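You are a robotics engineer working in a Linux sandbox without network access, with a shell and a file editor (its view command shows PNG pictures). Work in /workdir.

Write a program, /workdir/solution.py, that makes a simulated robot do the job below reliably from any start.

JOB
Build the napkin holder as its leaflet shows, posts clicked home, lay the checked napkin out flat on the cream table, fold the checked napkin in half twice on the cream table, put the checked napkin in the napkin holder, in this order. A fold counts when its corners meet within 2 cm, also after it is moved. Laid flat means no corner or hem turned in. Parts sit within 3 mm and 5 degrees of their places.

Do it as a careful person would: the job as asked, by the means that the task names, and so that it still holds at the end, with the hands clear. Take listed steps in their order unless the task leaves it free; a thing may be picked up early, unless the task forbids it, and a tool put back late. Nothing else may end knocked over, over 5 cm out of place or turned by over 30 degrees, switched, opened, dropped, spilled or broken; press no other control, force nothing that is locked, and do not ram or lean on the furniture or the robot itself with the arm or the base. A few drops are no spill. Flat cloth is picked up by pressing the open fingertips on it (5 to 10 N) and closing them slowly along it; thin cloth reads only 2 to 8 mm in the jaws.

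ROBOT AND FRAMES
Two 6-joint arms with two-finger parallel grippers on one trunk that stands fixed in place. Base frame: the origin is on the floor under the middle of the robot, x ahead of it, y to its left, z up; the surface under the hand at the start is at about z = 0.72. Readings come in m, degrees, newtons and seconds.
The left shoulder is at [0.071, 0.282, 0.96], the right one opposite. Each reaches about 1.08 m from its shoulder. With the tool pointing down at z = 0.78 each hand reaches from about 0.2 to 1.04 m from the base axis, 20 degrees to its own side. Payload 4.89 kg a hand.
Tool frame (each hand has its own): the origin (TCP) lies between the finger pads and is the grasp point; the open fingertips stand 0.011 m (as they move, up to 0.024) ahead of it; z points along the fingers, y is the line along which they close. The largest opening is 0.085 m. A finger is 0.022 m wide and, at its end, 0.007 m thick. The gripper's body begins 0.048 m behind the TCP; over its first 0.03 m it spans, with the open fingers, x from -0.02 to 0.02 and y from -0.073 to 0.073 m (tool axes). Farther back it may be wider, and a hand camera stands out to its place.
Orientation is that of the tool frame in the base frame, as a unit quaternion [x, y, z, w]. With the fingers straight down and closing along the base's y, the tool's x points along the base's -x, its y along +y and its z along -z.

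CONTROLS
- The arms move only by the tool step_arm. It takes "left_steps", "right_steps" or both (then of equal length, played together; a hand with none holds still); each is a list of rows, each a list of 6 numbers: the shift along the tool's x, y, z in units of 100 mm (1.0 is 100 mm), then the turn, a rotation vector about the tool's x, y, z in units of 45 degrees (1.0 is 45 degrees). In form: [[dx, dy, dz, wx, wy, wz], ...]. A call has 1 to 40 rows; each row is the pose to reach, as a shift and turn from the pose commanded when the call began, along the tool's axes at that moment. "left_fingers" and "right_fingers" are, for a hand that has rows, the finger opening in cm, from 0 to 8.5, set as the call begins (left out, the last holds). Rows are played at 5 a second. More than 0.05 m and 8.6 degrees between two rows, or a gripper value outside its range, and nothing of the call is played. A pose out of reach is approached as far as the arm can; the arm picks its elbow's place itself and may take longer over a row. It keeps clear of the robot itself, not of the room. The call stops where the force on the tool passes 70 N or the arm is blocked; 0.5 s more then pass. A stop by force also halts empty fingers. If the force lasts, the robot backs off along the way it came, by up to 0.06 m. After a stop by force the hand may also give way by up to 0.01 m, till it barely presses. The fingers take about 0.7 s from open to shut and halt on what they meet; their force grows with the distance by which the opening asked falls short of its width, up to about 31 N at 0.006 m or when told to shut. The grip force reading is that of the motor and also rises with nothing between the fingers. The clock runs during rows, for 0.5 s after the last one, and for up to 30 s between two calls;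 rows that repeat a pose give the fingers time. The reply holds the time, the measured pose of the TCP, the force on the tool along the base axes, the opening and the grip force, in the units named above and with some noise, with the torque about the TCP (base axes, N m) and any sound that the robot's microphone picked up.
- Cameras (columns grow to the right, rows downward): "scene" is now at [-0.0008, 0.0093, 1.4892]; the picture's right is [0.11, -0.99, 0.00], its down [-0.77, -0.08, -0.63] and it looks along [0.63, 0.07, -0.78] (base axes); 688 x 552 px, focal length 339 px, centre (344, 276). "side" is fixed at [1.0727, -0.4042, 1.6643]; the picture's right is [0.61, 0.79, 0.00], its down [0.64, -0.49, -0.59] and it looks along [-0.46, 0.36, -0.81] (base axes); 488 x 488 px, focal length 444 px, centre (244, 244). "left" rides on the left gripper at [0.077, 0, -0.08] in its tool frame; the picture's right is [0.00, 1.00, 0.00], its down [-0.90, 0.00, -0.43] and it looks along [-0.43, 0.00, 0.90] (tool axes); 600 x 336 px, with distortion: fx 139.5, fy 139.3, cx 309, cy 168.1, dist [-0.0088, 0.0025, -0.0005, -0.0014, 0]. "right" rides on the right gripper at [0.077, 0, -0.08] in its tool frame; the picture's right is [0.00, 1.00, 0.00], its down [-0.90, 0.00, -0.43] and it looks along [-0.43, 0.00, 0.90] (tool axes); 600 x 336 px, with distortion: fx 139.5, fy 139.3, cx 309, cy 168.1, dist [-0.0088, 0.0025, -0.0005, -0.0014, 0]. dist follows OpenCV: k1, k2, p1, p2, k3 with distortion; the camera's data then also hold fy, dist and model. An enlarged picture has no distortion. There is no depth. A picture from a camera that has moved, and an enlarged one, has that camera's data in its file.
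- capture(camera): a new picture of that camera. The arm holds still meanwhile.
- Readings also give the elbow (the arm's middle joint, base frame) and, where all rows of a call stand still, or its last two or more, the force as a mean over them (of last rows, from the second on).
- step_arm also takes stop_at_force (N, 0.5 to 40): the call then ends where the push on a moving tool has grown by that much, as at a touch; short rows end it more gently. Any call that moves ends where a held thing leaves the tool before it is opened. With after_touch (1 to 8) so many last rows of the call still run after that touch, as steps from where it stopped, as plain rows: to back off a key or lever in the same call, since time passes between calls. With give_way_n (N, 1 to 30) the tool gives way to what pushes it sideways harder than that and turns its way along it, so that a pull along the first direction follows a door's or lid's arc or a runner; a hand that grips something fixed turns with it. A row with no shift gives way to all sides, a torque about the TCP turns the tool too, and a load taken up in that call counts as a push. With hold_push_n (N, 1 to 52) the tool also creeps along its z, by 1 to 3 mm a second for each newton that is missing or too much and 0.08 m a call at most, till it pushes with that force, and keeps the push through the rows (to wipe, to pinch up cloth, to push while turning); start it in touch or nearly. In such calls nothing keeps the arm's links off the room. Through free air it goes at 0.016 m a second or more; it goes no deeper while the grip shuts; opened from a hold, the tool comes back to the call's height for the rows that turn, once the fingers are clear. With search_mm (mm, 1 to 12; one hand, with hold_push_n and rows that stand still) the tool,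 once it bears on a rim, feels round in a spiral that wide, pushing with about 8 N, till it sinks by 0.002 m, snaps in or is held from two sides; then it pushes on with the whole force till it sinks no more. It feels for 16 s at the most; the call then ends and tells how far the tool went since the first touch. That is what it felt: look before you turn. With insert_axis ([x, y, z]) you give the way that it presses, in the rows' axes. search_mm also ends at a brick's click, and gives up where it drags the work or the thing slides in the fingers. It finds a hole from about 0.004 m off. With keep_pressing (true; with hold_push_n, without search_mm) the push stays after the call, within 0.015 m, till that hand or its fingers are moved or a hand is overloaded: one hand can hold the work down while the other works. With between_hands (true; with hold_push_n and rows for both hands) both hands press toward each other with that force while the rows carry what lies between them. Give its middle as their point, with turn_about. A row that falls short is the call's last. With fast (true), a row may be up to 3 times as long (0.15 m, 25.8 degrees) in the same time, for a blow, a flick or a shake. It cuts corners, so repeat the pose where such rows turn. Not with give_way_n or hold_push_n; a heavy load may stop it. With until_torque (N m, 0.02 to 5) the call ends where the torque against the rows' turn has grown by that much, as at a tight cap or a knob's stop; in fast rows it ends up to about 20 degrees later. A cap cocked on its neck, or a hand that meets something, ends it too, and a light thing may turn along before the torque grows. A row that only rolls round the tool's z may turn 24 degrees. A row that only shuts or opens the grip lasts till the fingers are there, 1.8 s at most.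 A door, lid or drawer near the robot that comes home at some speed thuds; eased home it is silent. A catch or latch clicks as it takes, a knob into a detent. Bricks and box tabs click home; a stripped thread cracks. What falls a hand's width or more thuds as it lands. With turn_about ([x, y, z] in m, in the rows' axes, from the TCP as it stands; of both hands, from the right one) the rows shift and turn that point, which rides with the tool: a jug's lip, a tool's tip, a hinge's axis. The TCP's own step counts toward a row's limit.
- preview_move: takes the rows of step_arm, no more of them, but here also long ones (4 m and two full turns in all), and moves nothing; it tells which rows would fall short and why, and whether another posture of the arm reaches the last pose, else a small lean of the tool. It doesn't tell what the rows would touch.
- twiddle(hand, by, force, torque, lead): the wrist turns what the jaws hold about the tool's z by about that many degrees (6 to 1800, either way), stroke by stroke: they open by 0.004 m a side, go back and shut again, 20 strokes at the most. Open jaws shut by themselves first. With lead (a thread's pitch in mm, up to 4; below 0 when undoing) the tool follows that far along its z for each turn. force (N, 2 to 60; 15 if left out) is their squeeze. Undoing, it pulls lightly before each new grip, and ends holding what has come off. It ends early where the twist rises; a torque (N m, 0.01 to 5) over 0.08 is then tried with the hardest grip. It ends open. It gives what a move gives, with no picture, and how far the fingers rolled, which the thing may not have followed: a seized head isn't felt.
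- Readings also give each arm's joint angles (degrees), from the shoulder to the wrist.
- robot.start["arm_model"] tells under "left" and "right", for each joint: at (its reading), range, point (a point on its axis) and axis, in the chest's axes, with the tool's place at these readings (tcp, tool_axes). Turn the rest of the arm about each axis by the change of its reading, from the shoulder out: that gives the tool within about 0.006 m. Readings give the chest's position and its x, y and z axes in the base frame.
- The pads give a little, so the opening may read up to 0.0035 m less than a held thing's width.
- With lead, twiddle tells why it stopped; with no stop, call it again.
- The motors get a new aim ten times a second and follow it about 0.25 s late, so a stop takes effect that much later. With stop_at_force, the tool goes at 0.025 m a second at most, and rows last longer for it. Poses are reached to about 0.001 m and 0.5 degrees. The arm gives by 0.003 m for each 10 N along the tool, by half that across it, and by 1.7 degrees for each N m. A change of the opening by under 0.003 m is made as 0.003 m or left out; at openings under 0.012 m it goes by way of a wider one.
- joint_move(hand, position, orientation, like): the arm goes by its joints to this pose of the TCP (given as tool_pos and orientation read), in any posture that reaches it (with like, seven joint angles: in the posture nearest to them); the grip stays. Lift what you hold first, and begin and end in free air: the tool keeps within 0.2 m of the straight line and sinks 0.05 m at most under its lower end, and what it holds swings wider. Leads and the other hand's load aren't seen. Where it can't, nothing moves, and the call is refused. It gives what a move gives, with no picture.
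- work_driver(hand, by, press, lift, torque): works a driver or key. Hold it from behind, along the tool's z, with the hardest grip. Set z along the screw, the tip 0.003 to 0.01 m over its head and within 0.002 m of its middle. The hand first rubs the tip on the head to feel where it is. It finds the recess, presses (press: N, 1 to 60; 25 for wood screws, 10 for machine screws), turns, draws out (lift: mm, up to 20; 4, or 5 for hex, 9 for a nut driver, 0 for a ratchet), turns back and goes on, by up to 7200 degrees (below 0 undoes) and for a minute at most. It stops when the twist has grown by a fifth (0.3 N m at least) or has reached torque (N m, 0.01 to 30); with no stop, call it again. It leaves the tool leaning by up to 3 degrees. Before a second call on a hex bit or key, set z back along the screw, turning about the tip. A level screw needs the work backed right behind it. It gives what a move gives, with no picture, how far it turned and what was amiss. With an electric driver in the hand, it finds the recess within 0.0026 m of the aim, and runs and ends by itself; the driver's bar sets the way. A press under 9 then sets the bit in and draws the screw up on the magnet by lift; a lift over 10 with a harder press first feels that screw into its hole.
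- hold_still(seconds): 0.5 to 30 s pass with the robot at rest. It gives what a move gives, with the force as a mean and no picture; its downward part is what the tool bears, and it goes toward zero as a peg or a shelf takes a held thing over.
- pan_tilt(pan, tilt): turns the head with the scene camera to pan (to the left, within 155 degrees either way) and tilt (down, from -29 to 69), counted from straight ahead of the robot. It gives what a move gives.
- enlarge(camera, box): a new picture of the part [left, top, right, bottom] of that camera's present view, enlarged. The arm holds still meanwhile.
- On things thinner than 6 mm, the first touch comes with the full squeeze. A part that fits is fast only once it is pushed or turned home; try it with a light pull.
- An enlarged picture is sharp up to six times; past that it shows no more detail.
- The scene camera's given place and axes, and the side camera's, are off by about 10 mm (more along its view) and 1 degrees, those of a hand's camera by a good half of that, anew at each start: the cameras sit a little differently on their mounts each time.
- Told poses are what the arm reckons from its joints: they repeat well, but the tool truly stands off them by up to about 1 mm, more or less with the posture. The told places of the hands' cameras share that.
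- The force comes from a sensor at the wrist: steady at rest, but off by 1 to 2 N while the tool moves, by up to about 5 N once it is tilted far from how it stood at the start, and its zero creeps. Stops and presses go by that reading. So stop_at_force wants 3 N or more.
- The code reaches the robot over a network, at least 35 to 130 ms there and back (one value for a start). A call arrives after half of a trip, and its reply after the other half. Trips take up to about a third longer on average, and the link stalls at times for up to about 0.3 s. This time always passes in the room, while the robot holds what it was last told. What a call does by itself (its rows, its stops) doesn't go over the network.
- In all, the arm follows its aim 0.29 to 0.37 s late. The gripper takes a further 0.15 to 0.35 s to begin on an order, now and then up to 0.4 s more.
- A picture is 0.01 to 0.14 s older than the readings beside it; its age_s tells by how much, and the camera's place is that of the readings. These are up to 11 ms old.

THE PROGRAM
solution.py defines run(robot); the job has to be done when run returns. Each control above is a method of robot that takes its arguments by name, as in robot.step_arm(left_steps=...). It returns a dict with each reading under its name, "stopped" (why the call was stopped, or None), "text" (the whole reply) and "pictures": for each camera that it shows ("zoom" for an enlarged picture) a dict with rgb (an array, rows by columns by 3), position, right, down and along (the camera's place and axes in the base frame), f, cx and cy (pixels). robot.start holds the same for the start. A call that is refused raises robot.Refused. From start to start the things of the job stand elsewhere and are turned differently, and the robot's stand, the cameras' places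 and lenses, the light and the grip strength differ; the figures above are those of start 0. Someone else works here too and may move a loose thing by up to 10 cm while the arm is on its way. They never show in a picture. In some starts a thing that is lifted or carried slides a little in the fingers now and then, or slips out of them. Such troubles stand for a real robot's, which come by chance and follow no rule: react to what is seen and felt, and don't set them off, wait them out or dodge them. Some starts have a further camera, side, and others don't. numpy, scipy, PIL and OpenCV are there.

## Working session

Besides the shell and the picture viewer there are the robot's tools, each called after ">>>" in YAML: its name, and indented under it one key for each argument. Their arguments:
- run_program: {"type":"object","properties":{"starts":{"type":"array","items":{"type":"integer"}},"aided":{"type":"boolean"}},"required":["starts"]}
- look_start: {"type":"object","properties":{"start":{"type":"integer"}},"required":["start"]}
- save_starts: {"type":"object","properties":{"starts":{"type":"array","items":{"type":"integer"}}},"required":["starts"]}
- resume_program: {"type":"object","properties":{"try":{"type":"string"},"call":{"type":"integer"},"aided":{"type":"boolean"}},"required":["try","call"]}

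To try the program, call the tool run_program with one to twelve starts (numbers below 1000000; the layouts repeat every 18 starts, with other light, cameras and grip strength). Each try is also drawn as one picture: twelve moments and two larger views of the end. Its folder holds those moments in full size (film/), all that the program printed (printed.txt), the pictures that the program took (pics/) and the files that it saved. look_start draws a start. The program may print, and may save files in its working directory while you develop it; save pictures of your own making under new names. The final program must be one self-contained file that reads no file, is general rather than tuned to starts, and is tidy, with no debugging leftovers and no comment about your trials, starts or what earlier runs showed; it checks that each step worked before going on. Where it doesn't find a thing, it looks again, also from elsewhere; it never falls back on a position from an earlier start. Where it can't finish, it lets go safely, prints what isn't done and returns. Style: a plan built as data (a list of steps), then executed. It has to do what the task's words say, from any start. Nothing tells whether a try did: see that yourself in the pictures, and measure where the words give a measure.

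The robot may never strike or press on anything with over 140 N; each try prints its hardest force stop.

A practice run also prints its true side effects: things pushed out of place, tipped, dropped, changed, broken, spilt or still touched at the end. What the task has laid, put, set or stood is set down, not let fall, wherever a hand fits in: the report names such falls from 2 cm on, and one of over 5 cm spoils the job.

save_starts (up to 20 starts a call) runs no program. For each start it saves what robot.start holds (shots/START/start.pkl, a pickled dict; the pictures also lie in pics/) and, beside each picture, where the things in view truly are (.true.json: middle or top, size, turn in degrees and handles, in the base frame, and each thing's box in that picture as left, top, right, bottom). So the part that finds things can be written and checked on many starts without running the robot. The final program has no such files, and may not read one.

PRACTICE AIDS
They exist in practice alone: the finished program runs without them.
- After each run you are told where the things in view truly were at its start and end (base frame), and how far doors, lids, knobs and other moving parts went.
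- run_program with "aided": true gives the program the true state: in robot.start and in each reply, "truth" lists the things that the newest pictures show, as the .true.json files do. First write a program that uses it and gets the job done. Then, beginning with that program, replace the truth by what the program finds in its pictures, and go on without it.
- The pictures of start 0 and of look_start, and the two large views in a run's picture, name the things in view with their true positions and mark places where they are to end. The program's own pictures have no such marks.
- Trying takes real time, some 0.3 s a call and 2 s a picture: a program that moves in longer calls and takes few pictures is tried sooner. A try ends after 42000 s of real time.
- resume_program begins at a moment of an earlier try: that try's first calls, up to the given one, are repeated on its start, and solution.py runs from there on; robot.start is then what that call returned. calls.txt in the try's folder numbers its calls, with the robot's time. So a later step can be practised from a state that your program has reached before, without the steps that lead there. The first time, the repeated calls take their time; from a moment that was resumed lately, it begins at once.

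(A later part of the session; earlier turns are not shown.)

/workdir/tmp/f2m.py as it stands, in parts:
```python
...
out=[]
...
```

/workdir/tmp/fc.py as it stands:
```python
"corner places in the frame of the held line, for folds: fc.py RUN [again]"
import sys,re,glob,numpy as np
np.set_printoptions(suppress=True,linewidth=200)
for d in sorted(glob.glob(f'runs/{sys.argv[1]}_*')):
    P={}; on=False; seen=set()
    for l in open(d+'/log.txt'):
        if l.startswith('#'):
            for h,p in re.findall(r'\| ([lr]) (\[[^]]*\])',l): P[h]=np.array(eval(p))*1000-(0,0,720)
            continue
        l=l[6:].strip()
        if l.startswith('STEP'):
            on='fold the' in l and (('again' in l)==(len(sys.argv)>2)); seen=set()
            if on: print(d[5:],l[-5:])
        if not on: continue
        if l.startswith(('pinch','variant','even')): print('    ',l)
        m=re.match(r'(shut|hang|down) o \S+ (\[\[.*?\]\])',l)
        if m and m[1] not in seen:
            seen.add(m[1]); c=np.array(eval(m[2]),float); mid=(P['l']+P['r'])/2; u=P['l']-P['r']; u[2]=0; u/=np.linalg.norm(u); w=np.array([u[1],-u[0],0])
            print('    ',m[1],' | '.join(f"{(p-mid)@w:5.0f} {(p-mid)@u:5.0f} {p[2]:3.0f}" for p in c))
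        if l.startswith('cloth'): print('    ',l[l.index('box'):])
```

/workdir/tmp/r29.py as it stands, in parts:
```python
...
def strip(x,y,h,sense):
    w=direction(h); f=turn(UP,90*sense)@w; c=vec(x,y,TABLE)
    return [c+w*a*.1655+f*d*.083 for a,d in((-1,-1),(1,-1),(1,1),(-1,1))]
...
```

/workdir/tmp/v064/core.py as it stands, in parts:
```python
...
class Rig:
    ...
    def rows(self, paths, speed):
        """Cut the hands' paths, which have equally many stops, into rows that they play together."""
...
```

```bash
cd /workdir && python3 tmp/fc.py 064 again | grep -v "^064_start111  3[0-9]\{3\}" | awk '!s[$0]++' | cut -c1-130; cat tmp/f2m.py
```

```text
064_start108  2660
     pinch [(0.0029, 30.1), (0.0024, 30.4)]
     even [[8.8, 1.1], [14.5, 10.3]] across [ 1.   -0.04]
     shut  -138    75   1 |  -146    58  16 |   137    87   1 |   130    78  12
     hang    -6    69  34 |   -15    41  18 |    -7    79  37 |    19    73  47
     down  -157    70   1 |  -170    39  15 |  -149    81   1 |  -134    69   0
     box=0.184x0.184 open=0.27 top=0.746  d=[36, 49, 20, 24, 14, 50] z=[1, 15, 1, 1]
064_start109  2898
     pinch [(0.003, 31.9), (0.003, 31.8)]
     even [[5.9, 7.6], [1.9, 7.9]] across [ 1. -0.]
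     shut   140   -85   5 |   142   -81   1 |  -138   -79   1 |  -138   -83   8
     hang    10   -83  41 |     3   -75  37 |    -7   -77  39 |   -16   -84  41
     down  -142   -81   1 |  -150   -72   2 |  -150   -79   3 |  -150   -81  10
     box=0.170x0.168 open=0.25 top=0.746  d=[12, 7, 7, 12, 8, 12] z=[1, 2, 3, 10]
064_start111  2782
     pinch [(0.0056, 27.6), (0.003, 27.8)]
     even [[4.2, 16.5], [5.8, 9.0]] across [1. 0.]
     shut   140   -88   1 |   140   -84   1 |  -152   -81   1 |  -140   -89   1
064_start111  2889
     box=0.321x0.172 open=0.48 top=0.738  d=[5, 323, 5, 320, 323, 320] z=[1, 1, 1, 1]
     pinch [(0.0041, 27.7), (0.0022, 28.0)]
     even [[None, None], [5.0, 6.4]] across [1.   0.04]
     shut   142   -60   1 |   145   -52   1 |  -148   -91   1 |  -133  -100   1
     box=0.314x0.179 open=0.45 top=0.746  d=[7, 313, 18, 307, 320, 300] z=[2, 1, 1, 1]
     box=0.313x0.179 open=0.45 top=0.746  d=[7, 313, 18, 307, 320, 300] z=[2, 1, 1, 1]
     box=0.313x0.178 open=0.45 top=0.746  d=[7, 313, 18, 307, 320, 300] z=[2, 1, 1, 1]
064_start112  3396
     pinch [(0.0029, 35.4), (0.0029, 35.6)]
     even [[7.8, 15.4], [9.8, 1.4]] across [1.   0.02]
     shut  -137   -95   1 |  -134   -93   2 |   143   -83   4 |   142   -83   3
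     hang     7   -76  23 |    -6   -83  35 |    16   -81  30 |    11   -77  25
     down  -164   -88   1 |  -158   -88   4 |  -155   -88   2 |  -165   -80   1
     box=0.173x0.170 open=0.26 top=0.744  d=[7, 4, 12, 8, 8, 11] z=[1, 5, 2, 1]
064_start113  2468
     pinch [(0.0035, 32.9), (0.002, 32.7)]
     even [[10.1, 1.4], [8.4, 2.5]] across [1. 0.]
     shut  -137   -77   1 |   139   -79   1 |   151   -66   1 |  -139   -73   1
064_start113  2618
     box=0.301x0.170 open=0.41 top=0.752  d=[287, 18, 301, 4, 299, 289] z=[1, 1, 1, 1]
064_start114  3410
     pinch [(0.0023, 42.7), (0.0023, 43.3)]
     even [[None, 14.8], [7.4, 13.8]] across [1. 0.]
     shut   145   -86   2 |   147   -78   1 |  -144   -83   1 |  -138   -85   2
     hang    12   -82  29 |    12   -71  27 |    -4   -82  25 |   -11   -82  36
     down  -156   -85   1 |  -164   -70   5 |  -165   -83   3 |  -157   -84   4
     box=0.173x0.170 open=0.25 top=0.743  d=[16, 12, 8, 3, 9, 15] z=[1, 4, 3, 4]
064_start115  2463
     pinch [(0.002, 40.3), (0.002, 41.2)]
     even [[13.0, -6.6], [16.2, 7.6]] across [ 0.99 -0.12]
     shut   151    68   4 |   171    61   2 |  -122    88   1 |  -130    52  18
064_start115  2590
     box=0.320x0.183 open=0.49 top=0.742  d=[21, 304, 40, 293, 283, 313] z=[4, 2, 1, 18]
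     pinch [(0.0027, 41.1), (0.0024, 40.7)]
     even [[-10.7, -16.8], [6.6, 0.9]] across [ 0.99 -0.1 ]
     shut   123    85   4 |   142    83   2 |  -107    95   1 |  -119    58  18
     hang     6    79  45 |    10    63   8 |    16    89  70 |   -27    53  57
     down  -131    87   1 |  -176    60   1 |  -117    97   1 |  -127    57  20
     box=0.204x0.188 open=0.29 top=0.74  d=[52, 70, 46, 36, 18, 52] z=[1, 1, 1, 20]
064_start116  2457
     pinch [(0.0024, 41.6), (0.0019, 41.1)]
     even [[2.9, 8.3], [9.9, 15.4]] across [ 1.   -0.01]
     shut   148    72   6 |   135    79   6 |  -136    73   3 |  -148    65   1
064_start116  2597
     box=0.304x0.171 open=0.45 top=0.753  d=[14, 276, 15, 300, 288, 288] z=[6, 6, 3, 1]
064_start117  3135
     pinch [(0.0028, 23.1), (0.0085, 20.2)]
     even [[8.0, 8.8], [10.1, 4.2]] across [1.   0.04]
     shut  -139   -91   2 |   143   -80   6 |   138   -63   1 |  -150   -57   1
064_start117  3263
     box=0.299x0.178 open=0.47 top=0.75  d=[290, 18, 293, 36, 285, 300] z=[2, 8, 2, 1]
064_start119  2208
     box=0.340x0.166 open=0.48 top=0.74  d=[333, 4, 324, 20, 335, 322] z=[3, 2, 3, 15]
     pinch [(0.0099, 24.8), (0.0031, 25.7)]
     even [[4.9, None], [-1.0, 8.0]] across [1. 0.]
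     shut   139   -89   2 |  -135   -96   2 |  -135  -100   3 |   127   -77  14
064_start119  2452
     box=0.331x0.174 open=0.46 top=0.743  d=[301, 4, 293, 20, 303, 291] z=[2, 2, 3, 14]
     pinch [(0.0027, 25.8), (0.0037, 25.1)]
     even [[-6.1, None], [-0.4, 7.4]] across [1.   0.01]
     shut   140   -74   1 |  -137   -80   2 |  -137   -85   3 |   128   -62  13
     hang     0   -69  30 |   -11   -84  34 |   -17   -81  37 |    22   -58  50
     down  -149   -74   1 |  -144   -92   1 |  -143   -93   4 |  -124   -59   0
     box=0.183x0.178 open=0.26 top=0.745  d=[19, 4, 39, 29, 21, 38] z=[1, 1, 5, 0]
"montage of fold-2 attempts: before, shut l, shut r, hang l, hang r, down, after"
import sys,re,glob,cv2,numpy as np,os
S=int(os.environ.get('S',220))
rows=[]
for d in sorted(glob.glob(f'runs/{sys.argv[1]}_*')):
    if len(sys.argv)>2 and d.split('start')[1] not in sys.argv[2:]: continue
    n=0; on=False; last=None; cur=[]
    for l in open(d+'/log.txt'):
        if l.startswith('#'): n=int(l[1:].split()[0]); continue
        l=l[6:].strip()
        m=re.match(r'cloth (\d+)',l)
        if l.startswith('STEP'):
            on='half again' in l if not os.environ.get('STEP') else re.search(os.environ['STEP'],l)
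            cur=[last] if on else []
        if m:
            last=f'{d}/c{int(m[1]):03d}.jpg'
            if on and len(cur)>1:
                rows.append(cur+[last]); on=False
            elif on: cur=[last]
        if on and re.match(r'(shut|hang|down|in) o',l): cur+=glob.glob(f'{d}/s{n:03d}?_{l.split()[0]}.jpg')
out=[]
W=max(map(len,rows))
for r in rows:
    ims=[]
    for f in r:
        i=cv2.imread(f)
        if '/c0' in f or '/c1' in f: i=i[90:450,90:450]
        ims.append(cv2.resize(i,(int(S*i.shape[1]/i.shape[0]),S),interpolation=cv2.INTER_AREA))
    row=np.hstack(ims); cv2.putText(row,r[0].split('start')[1][:8],(3,14),0,.5,(0,0,255),1); out.append(row)
w=max(r.shape[1] for r in out)
cv2.imwrite('tmp/out.png',np.vstack([np.pad(r,((0,0),(0,w-r.shape[1]),(0,0))) for r in out]))
```

```bash
cd /workdir && sed -i 's/(shut|hang|down|in) o/(tent|shut|hang|down|in) o/' tmp/f2m.py && S=190 python3 tmp/f2m.py 064 108 109 111 112 113 114 && python3 -c "
import cv2; print(cv2.imread('tmp/out.png').shape)"
```

```text
(760, 2298, 3)
```

View /workdir/tmp/out.png

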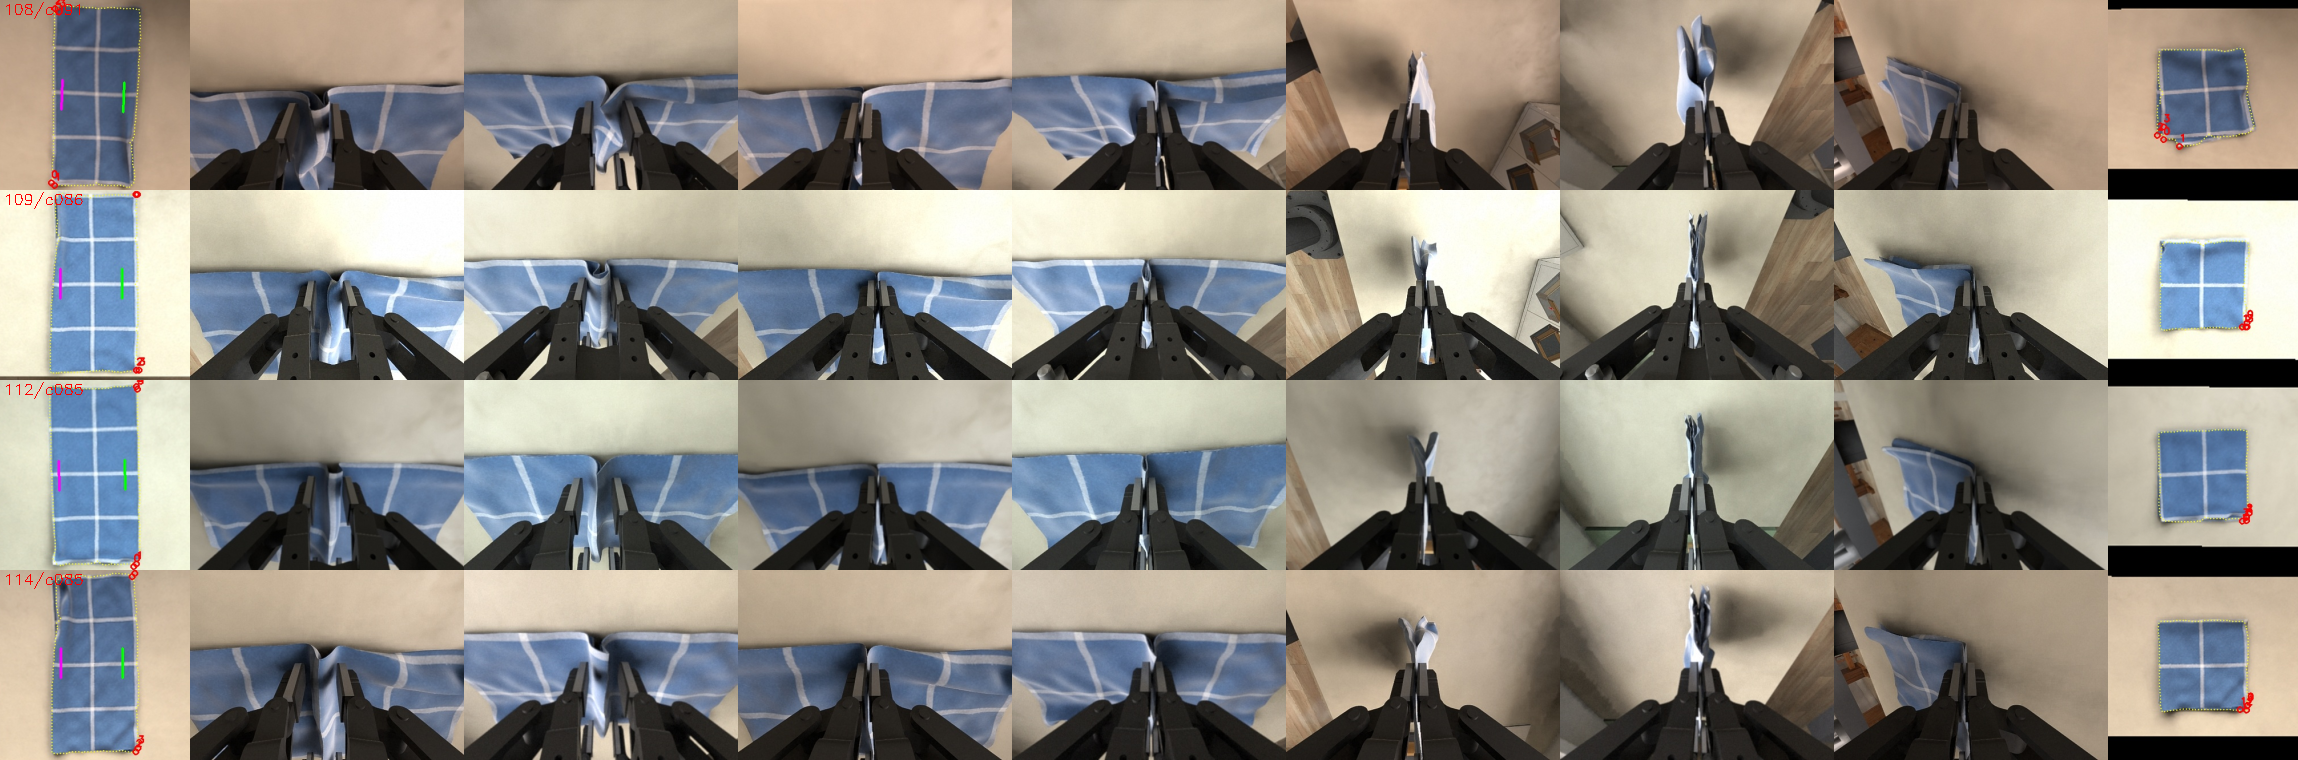

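```bash
cd /workdir && cat > tmp/pm.py <<'E'
"montage of pinches: python3 tmp/pm.py RUN STEPREGEX maxattempts starts..."
import sys,re,glob,cv2,numpy as np,os
S=int(os.environ.get('S',220)); rows=[]
for d in sorted(glob.glob(f'runs/{sys.argv[1]}_*')):
    if len(sys.argv)>4 and d.split('start')[1] not in sys.argv[4:]: continue
    n=0; on=False; last=None; cur=[]; k=0; txt=''; pend=None
    for l in open(d+'/log.txt'):
        if l.startswith('#'): n=int(l[1:].split()[0]); continue
        l=l[6:].strip(); m=re.match(r'cloth (\d+)',l)
        if l.startswith('STEP'):
            if on and len(cur)>1: pend=(cur,txt)
            on=re.search(sys.argv[2],l); cur=[last]
        if m:
            last=f'{d}/c{int(m[1]):03d}.jpg'
            if on and len(cur)>1: pend=(cur,txt)
            if pend and k<int(sys.argv[3]): rows.append((pend[0]+[last],pend[1])); k+=1
            pend=None; cur=[last]
        if on and l.startswith('pinch'): txt=l[6:]
        if on and re.match(r'(%s) o'%os.environ.get('TAGS','tent|shut'),l): cur+=glob.glob(f'{d}/s{n:03d}?_{l.split()[0]}.jpg')
out=[]
for r,t in rows:
    ims=[]
    for f in r:
        i=cv2.imread(f)
        if re.search(r'/c\d',f): c=int(os.environ.get('C',90)); i=i[c:540-c,c:540-c]
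        else: i=i[:,50:-50]
        ims.append(cv2.resize(i,(int(S*i.shape[1]/i.shape[0]),S),interpolation=cv2.INTER_AREA))
    row=np.hstack(ims); cv2.putText(row,r[0].split('start')[1][:8]+' '+t,(3,14),0,.5,(0,0,255),1); out.append(row)
w=max(r.shape[1] for r in out)
cv2.imwrite('tmp/out.png',np.vstack([np.pad(r,((0,0),(0,w-r.shape[1]),(0,0))) for r in out]))
E
S=250 python3 tmp/pm.py 064 'half again' 1 111 113 115 116 117 119
```

```text
(no output)
```

View /workdir/tmp/out.png

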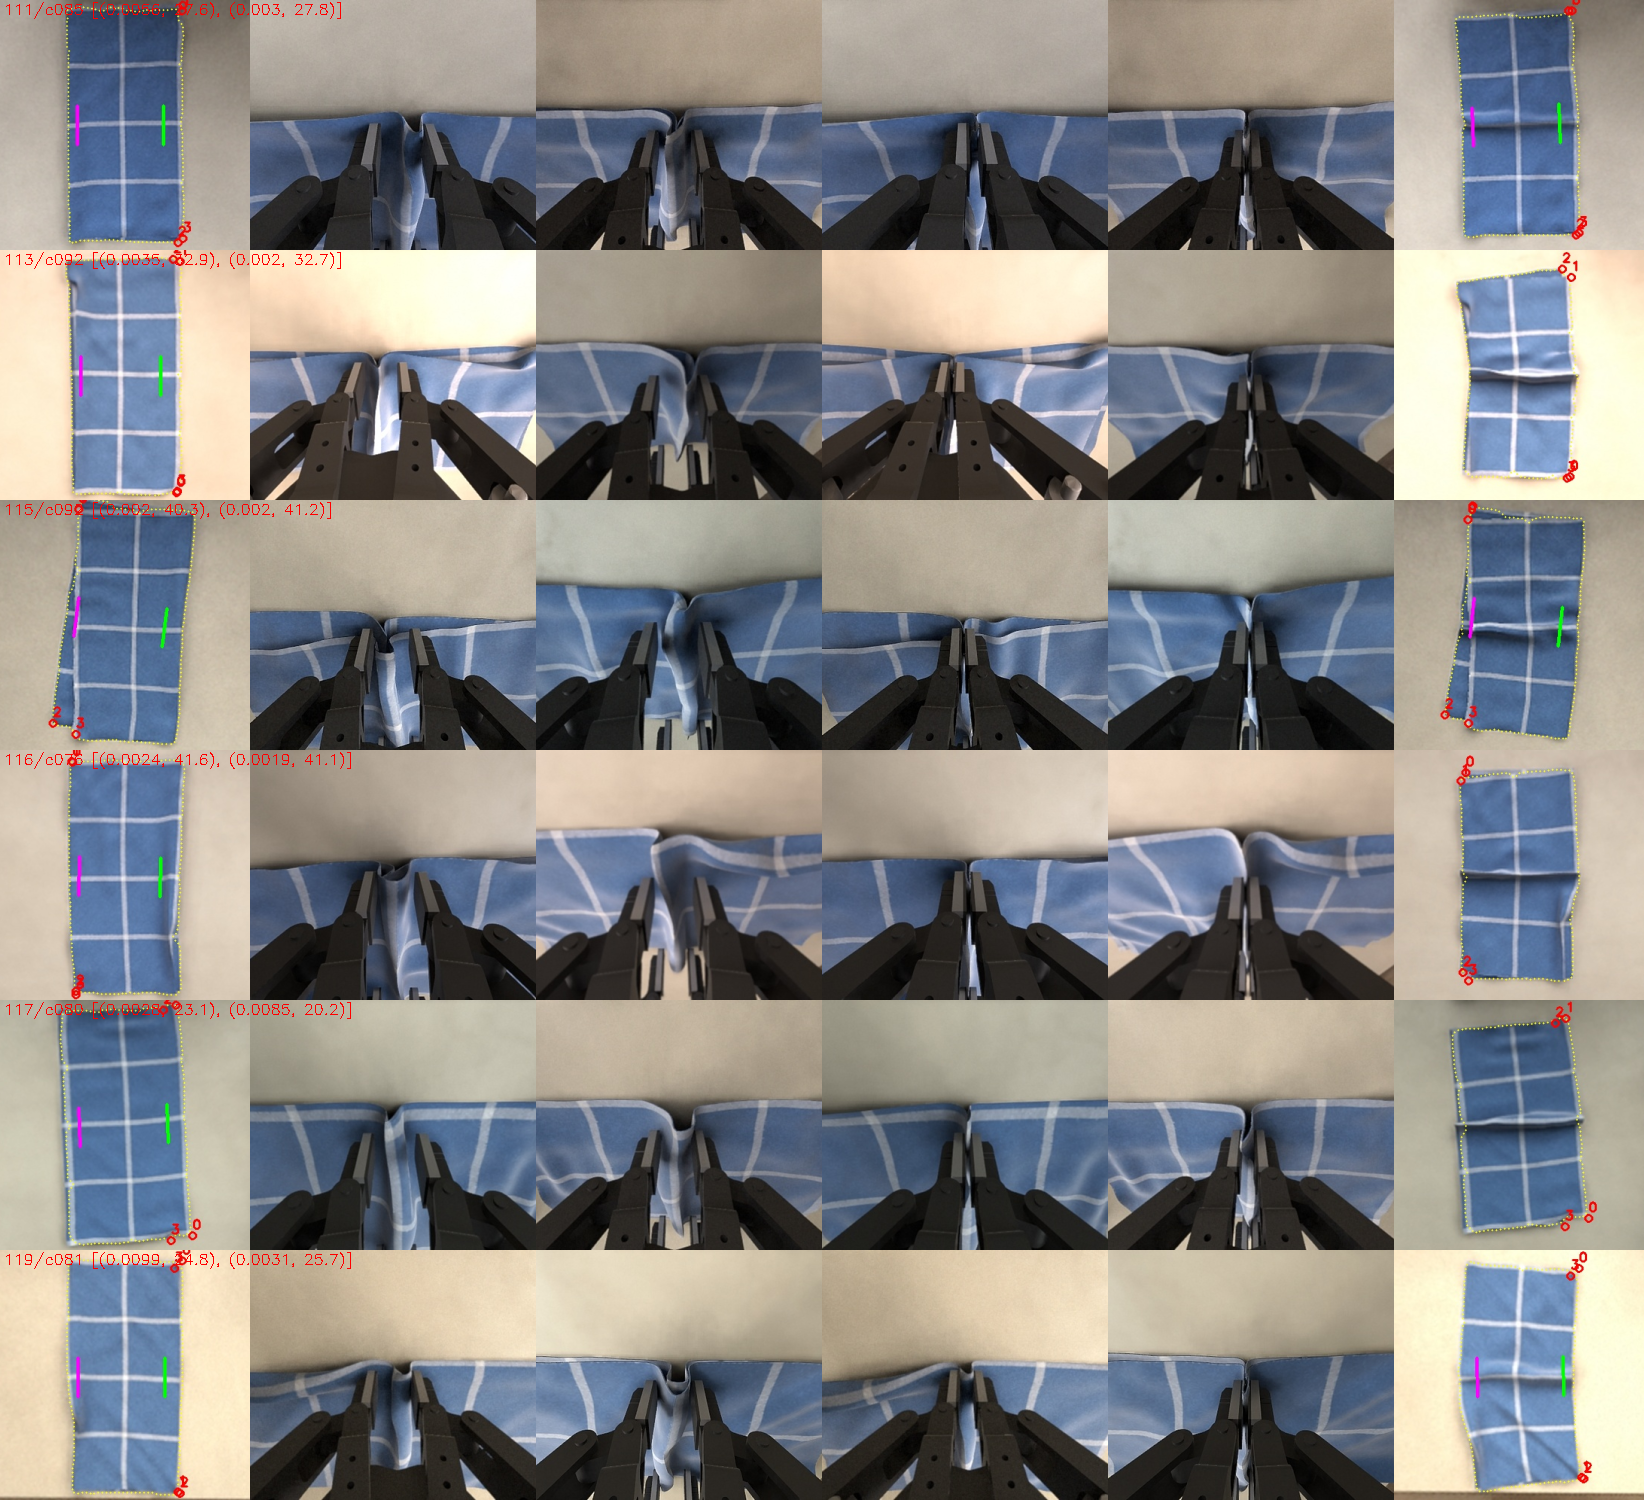

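```bash
cd /workdir && C=150 S=250 python3 tmp/pm.py 064 'put the' 1 && for s in 108 109 112 114 119; do echo == $s; awk '/STEP put/{f=1} f' runs/064_start$s/log.txt | grep -E ">> (cloth|pinch|shut|hang|in o)" | sed -E 's/   >> //; s/\[\[.*\]\] d/ d/; s/ tool .*//; s/#[0-9]+ a=[0-9.]+ //; s/open=[0-9.]+ //' | awk '!s[$0]++' | cut -c1-100 | (head -7; echo ...; tail -7); done
```

```text
== 108
cloth 95 box=0.184x0.184 top=0.746  d=[36, 49, 20, 24, 14, 50] z=[1, 15, 1, 1]
pinch [(0.0029, 19.8), (0.008, 21.8)]
shut o 0.0029  d [34, 42, 19, 17, 8, 41]
shut o 0.008  d [34, 42, 19, 17, 8, 41]
cloth 96 box=0.181x0.179 top=0.739  d=[38, 42, 19, 10, 10, 41] z=[4, 18, 1, 1]
cloth 98 box=0.178x0.178 top=0.739  d=[38, 42, 19, 10, 10, 41] z=[4, 18, 1, 1]
pinch [(0.0045, 27.6), (0.004, 20.5)]
...
== 109
cloth 92 box=0.173x0.170 top=0.746  d=[12, 7, 7, 12, 8, 12] z=[1, 2, 3, 10]
pinch [(0.0085, 11.3), (0.0056, 27.4)]
shut o 0.0085  d [13, 7, 8, 12, 8, 12]
shut o 0.0056  d [13, 7, 8, 12, 8, 12]
cloth 93 box=0.168x0.163 top=0.753  d=[10, 7, 9, 11, 6, 13] z=[1, 2, 2, 10]
cloth 95 box=0.167x0.164 top=0.753  d=[10, 7, 9, 11, 6, 13] z=[1, 2, 2, 10]
pinch [(0.0033, 32.2), (0.0063, 17.5)]
...
== 112
cloth 89 box=0.174x0.170 top=0.744  d=[7, 4, 12, 8, 8, 11] z=[1, 5, 2, 1]
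pinch [(0.0031, 36.1), (0.0088, 34.9)]
shut o 0.0031  d [10, 5, 11, 5, 10, 9]
shut o 0.0088  d [10, 5, 11, 5, 10, 9]
cloth 90 box=0.169x0.168 top=0.745  d=[10, 6, 11, 5, 9, 9] z=[1, 5, 2, 1]
cloth 92 box=0.169x0.168 top=0.745  d=[10, 6, 11, 5, 9, 9] z=[1, 5, 2, 1]
pinch [(0.0083, 27.5), (0.0029, 35.7)]
...
== 114
cloth 89 box=0.172x0.170 top=0.743  d=[16, 12, 8, 3, 9, 15] z=[1, 4, 3, 4]
pinch [(0.0059, 26.8), (0.0032, 38.4)]
shut o 0.0059  d [18, 11, 18, 11, 9, 24]
shut o 0.0032  d [18, 11, 18, 11, 9, 24]
cloth 90 box=0.173x0.166 top=0.746  d=[19, 12, 18, 13, 8, 24] z=[1, 4, 3, 5]
cloth 92 box=0.172x0.167 top=0.746  d=[19, 12, 18, 13, 8, 24] z=[1, 4, 3, 5]
pinch [(0.0029, 28.0), (0.0068, 15.7)]
...
== 119
cloth 88 box=0.182x0.179 top=0.745  d=[19, 4, 39, 29, 21, 38] z=[1, 1, 5, 0]
pinch [(0.0037, 26.0), (0.0068, 23.3)]
shut o 0.0037  d [19, 2, 40, 29, 22, 38]
shut o 0.0068  d [19, 2, 40, 29, 22, 38]
cloth 89 box=0.184x0.173 top=0.745  d=[19, 5, 39, 29, 21, 37] z=[1, 1, 5, 0]
cloth 91 box=0.183x0.173 top=0.745  d=[19, 5, 39, 29, 21, 37] z=[1, 1, 5, 0]
pinch [(0.0099, 25.0), (0.0041, 20.7)]
...
```

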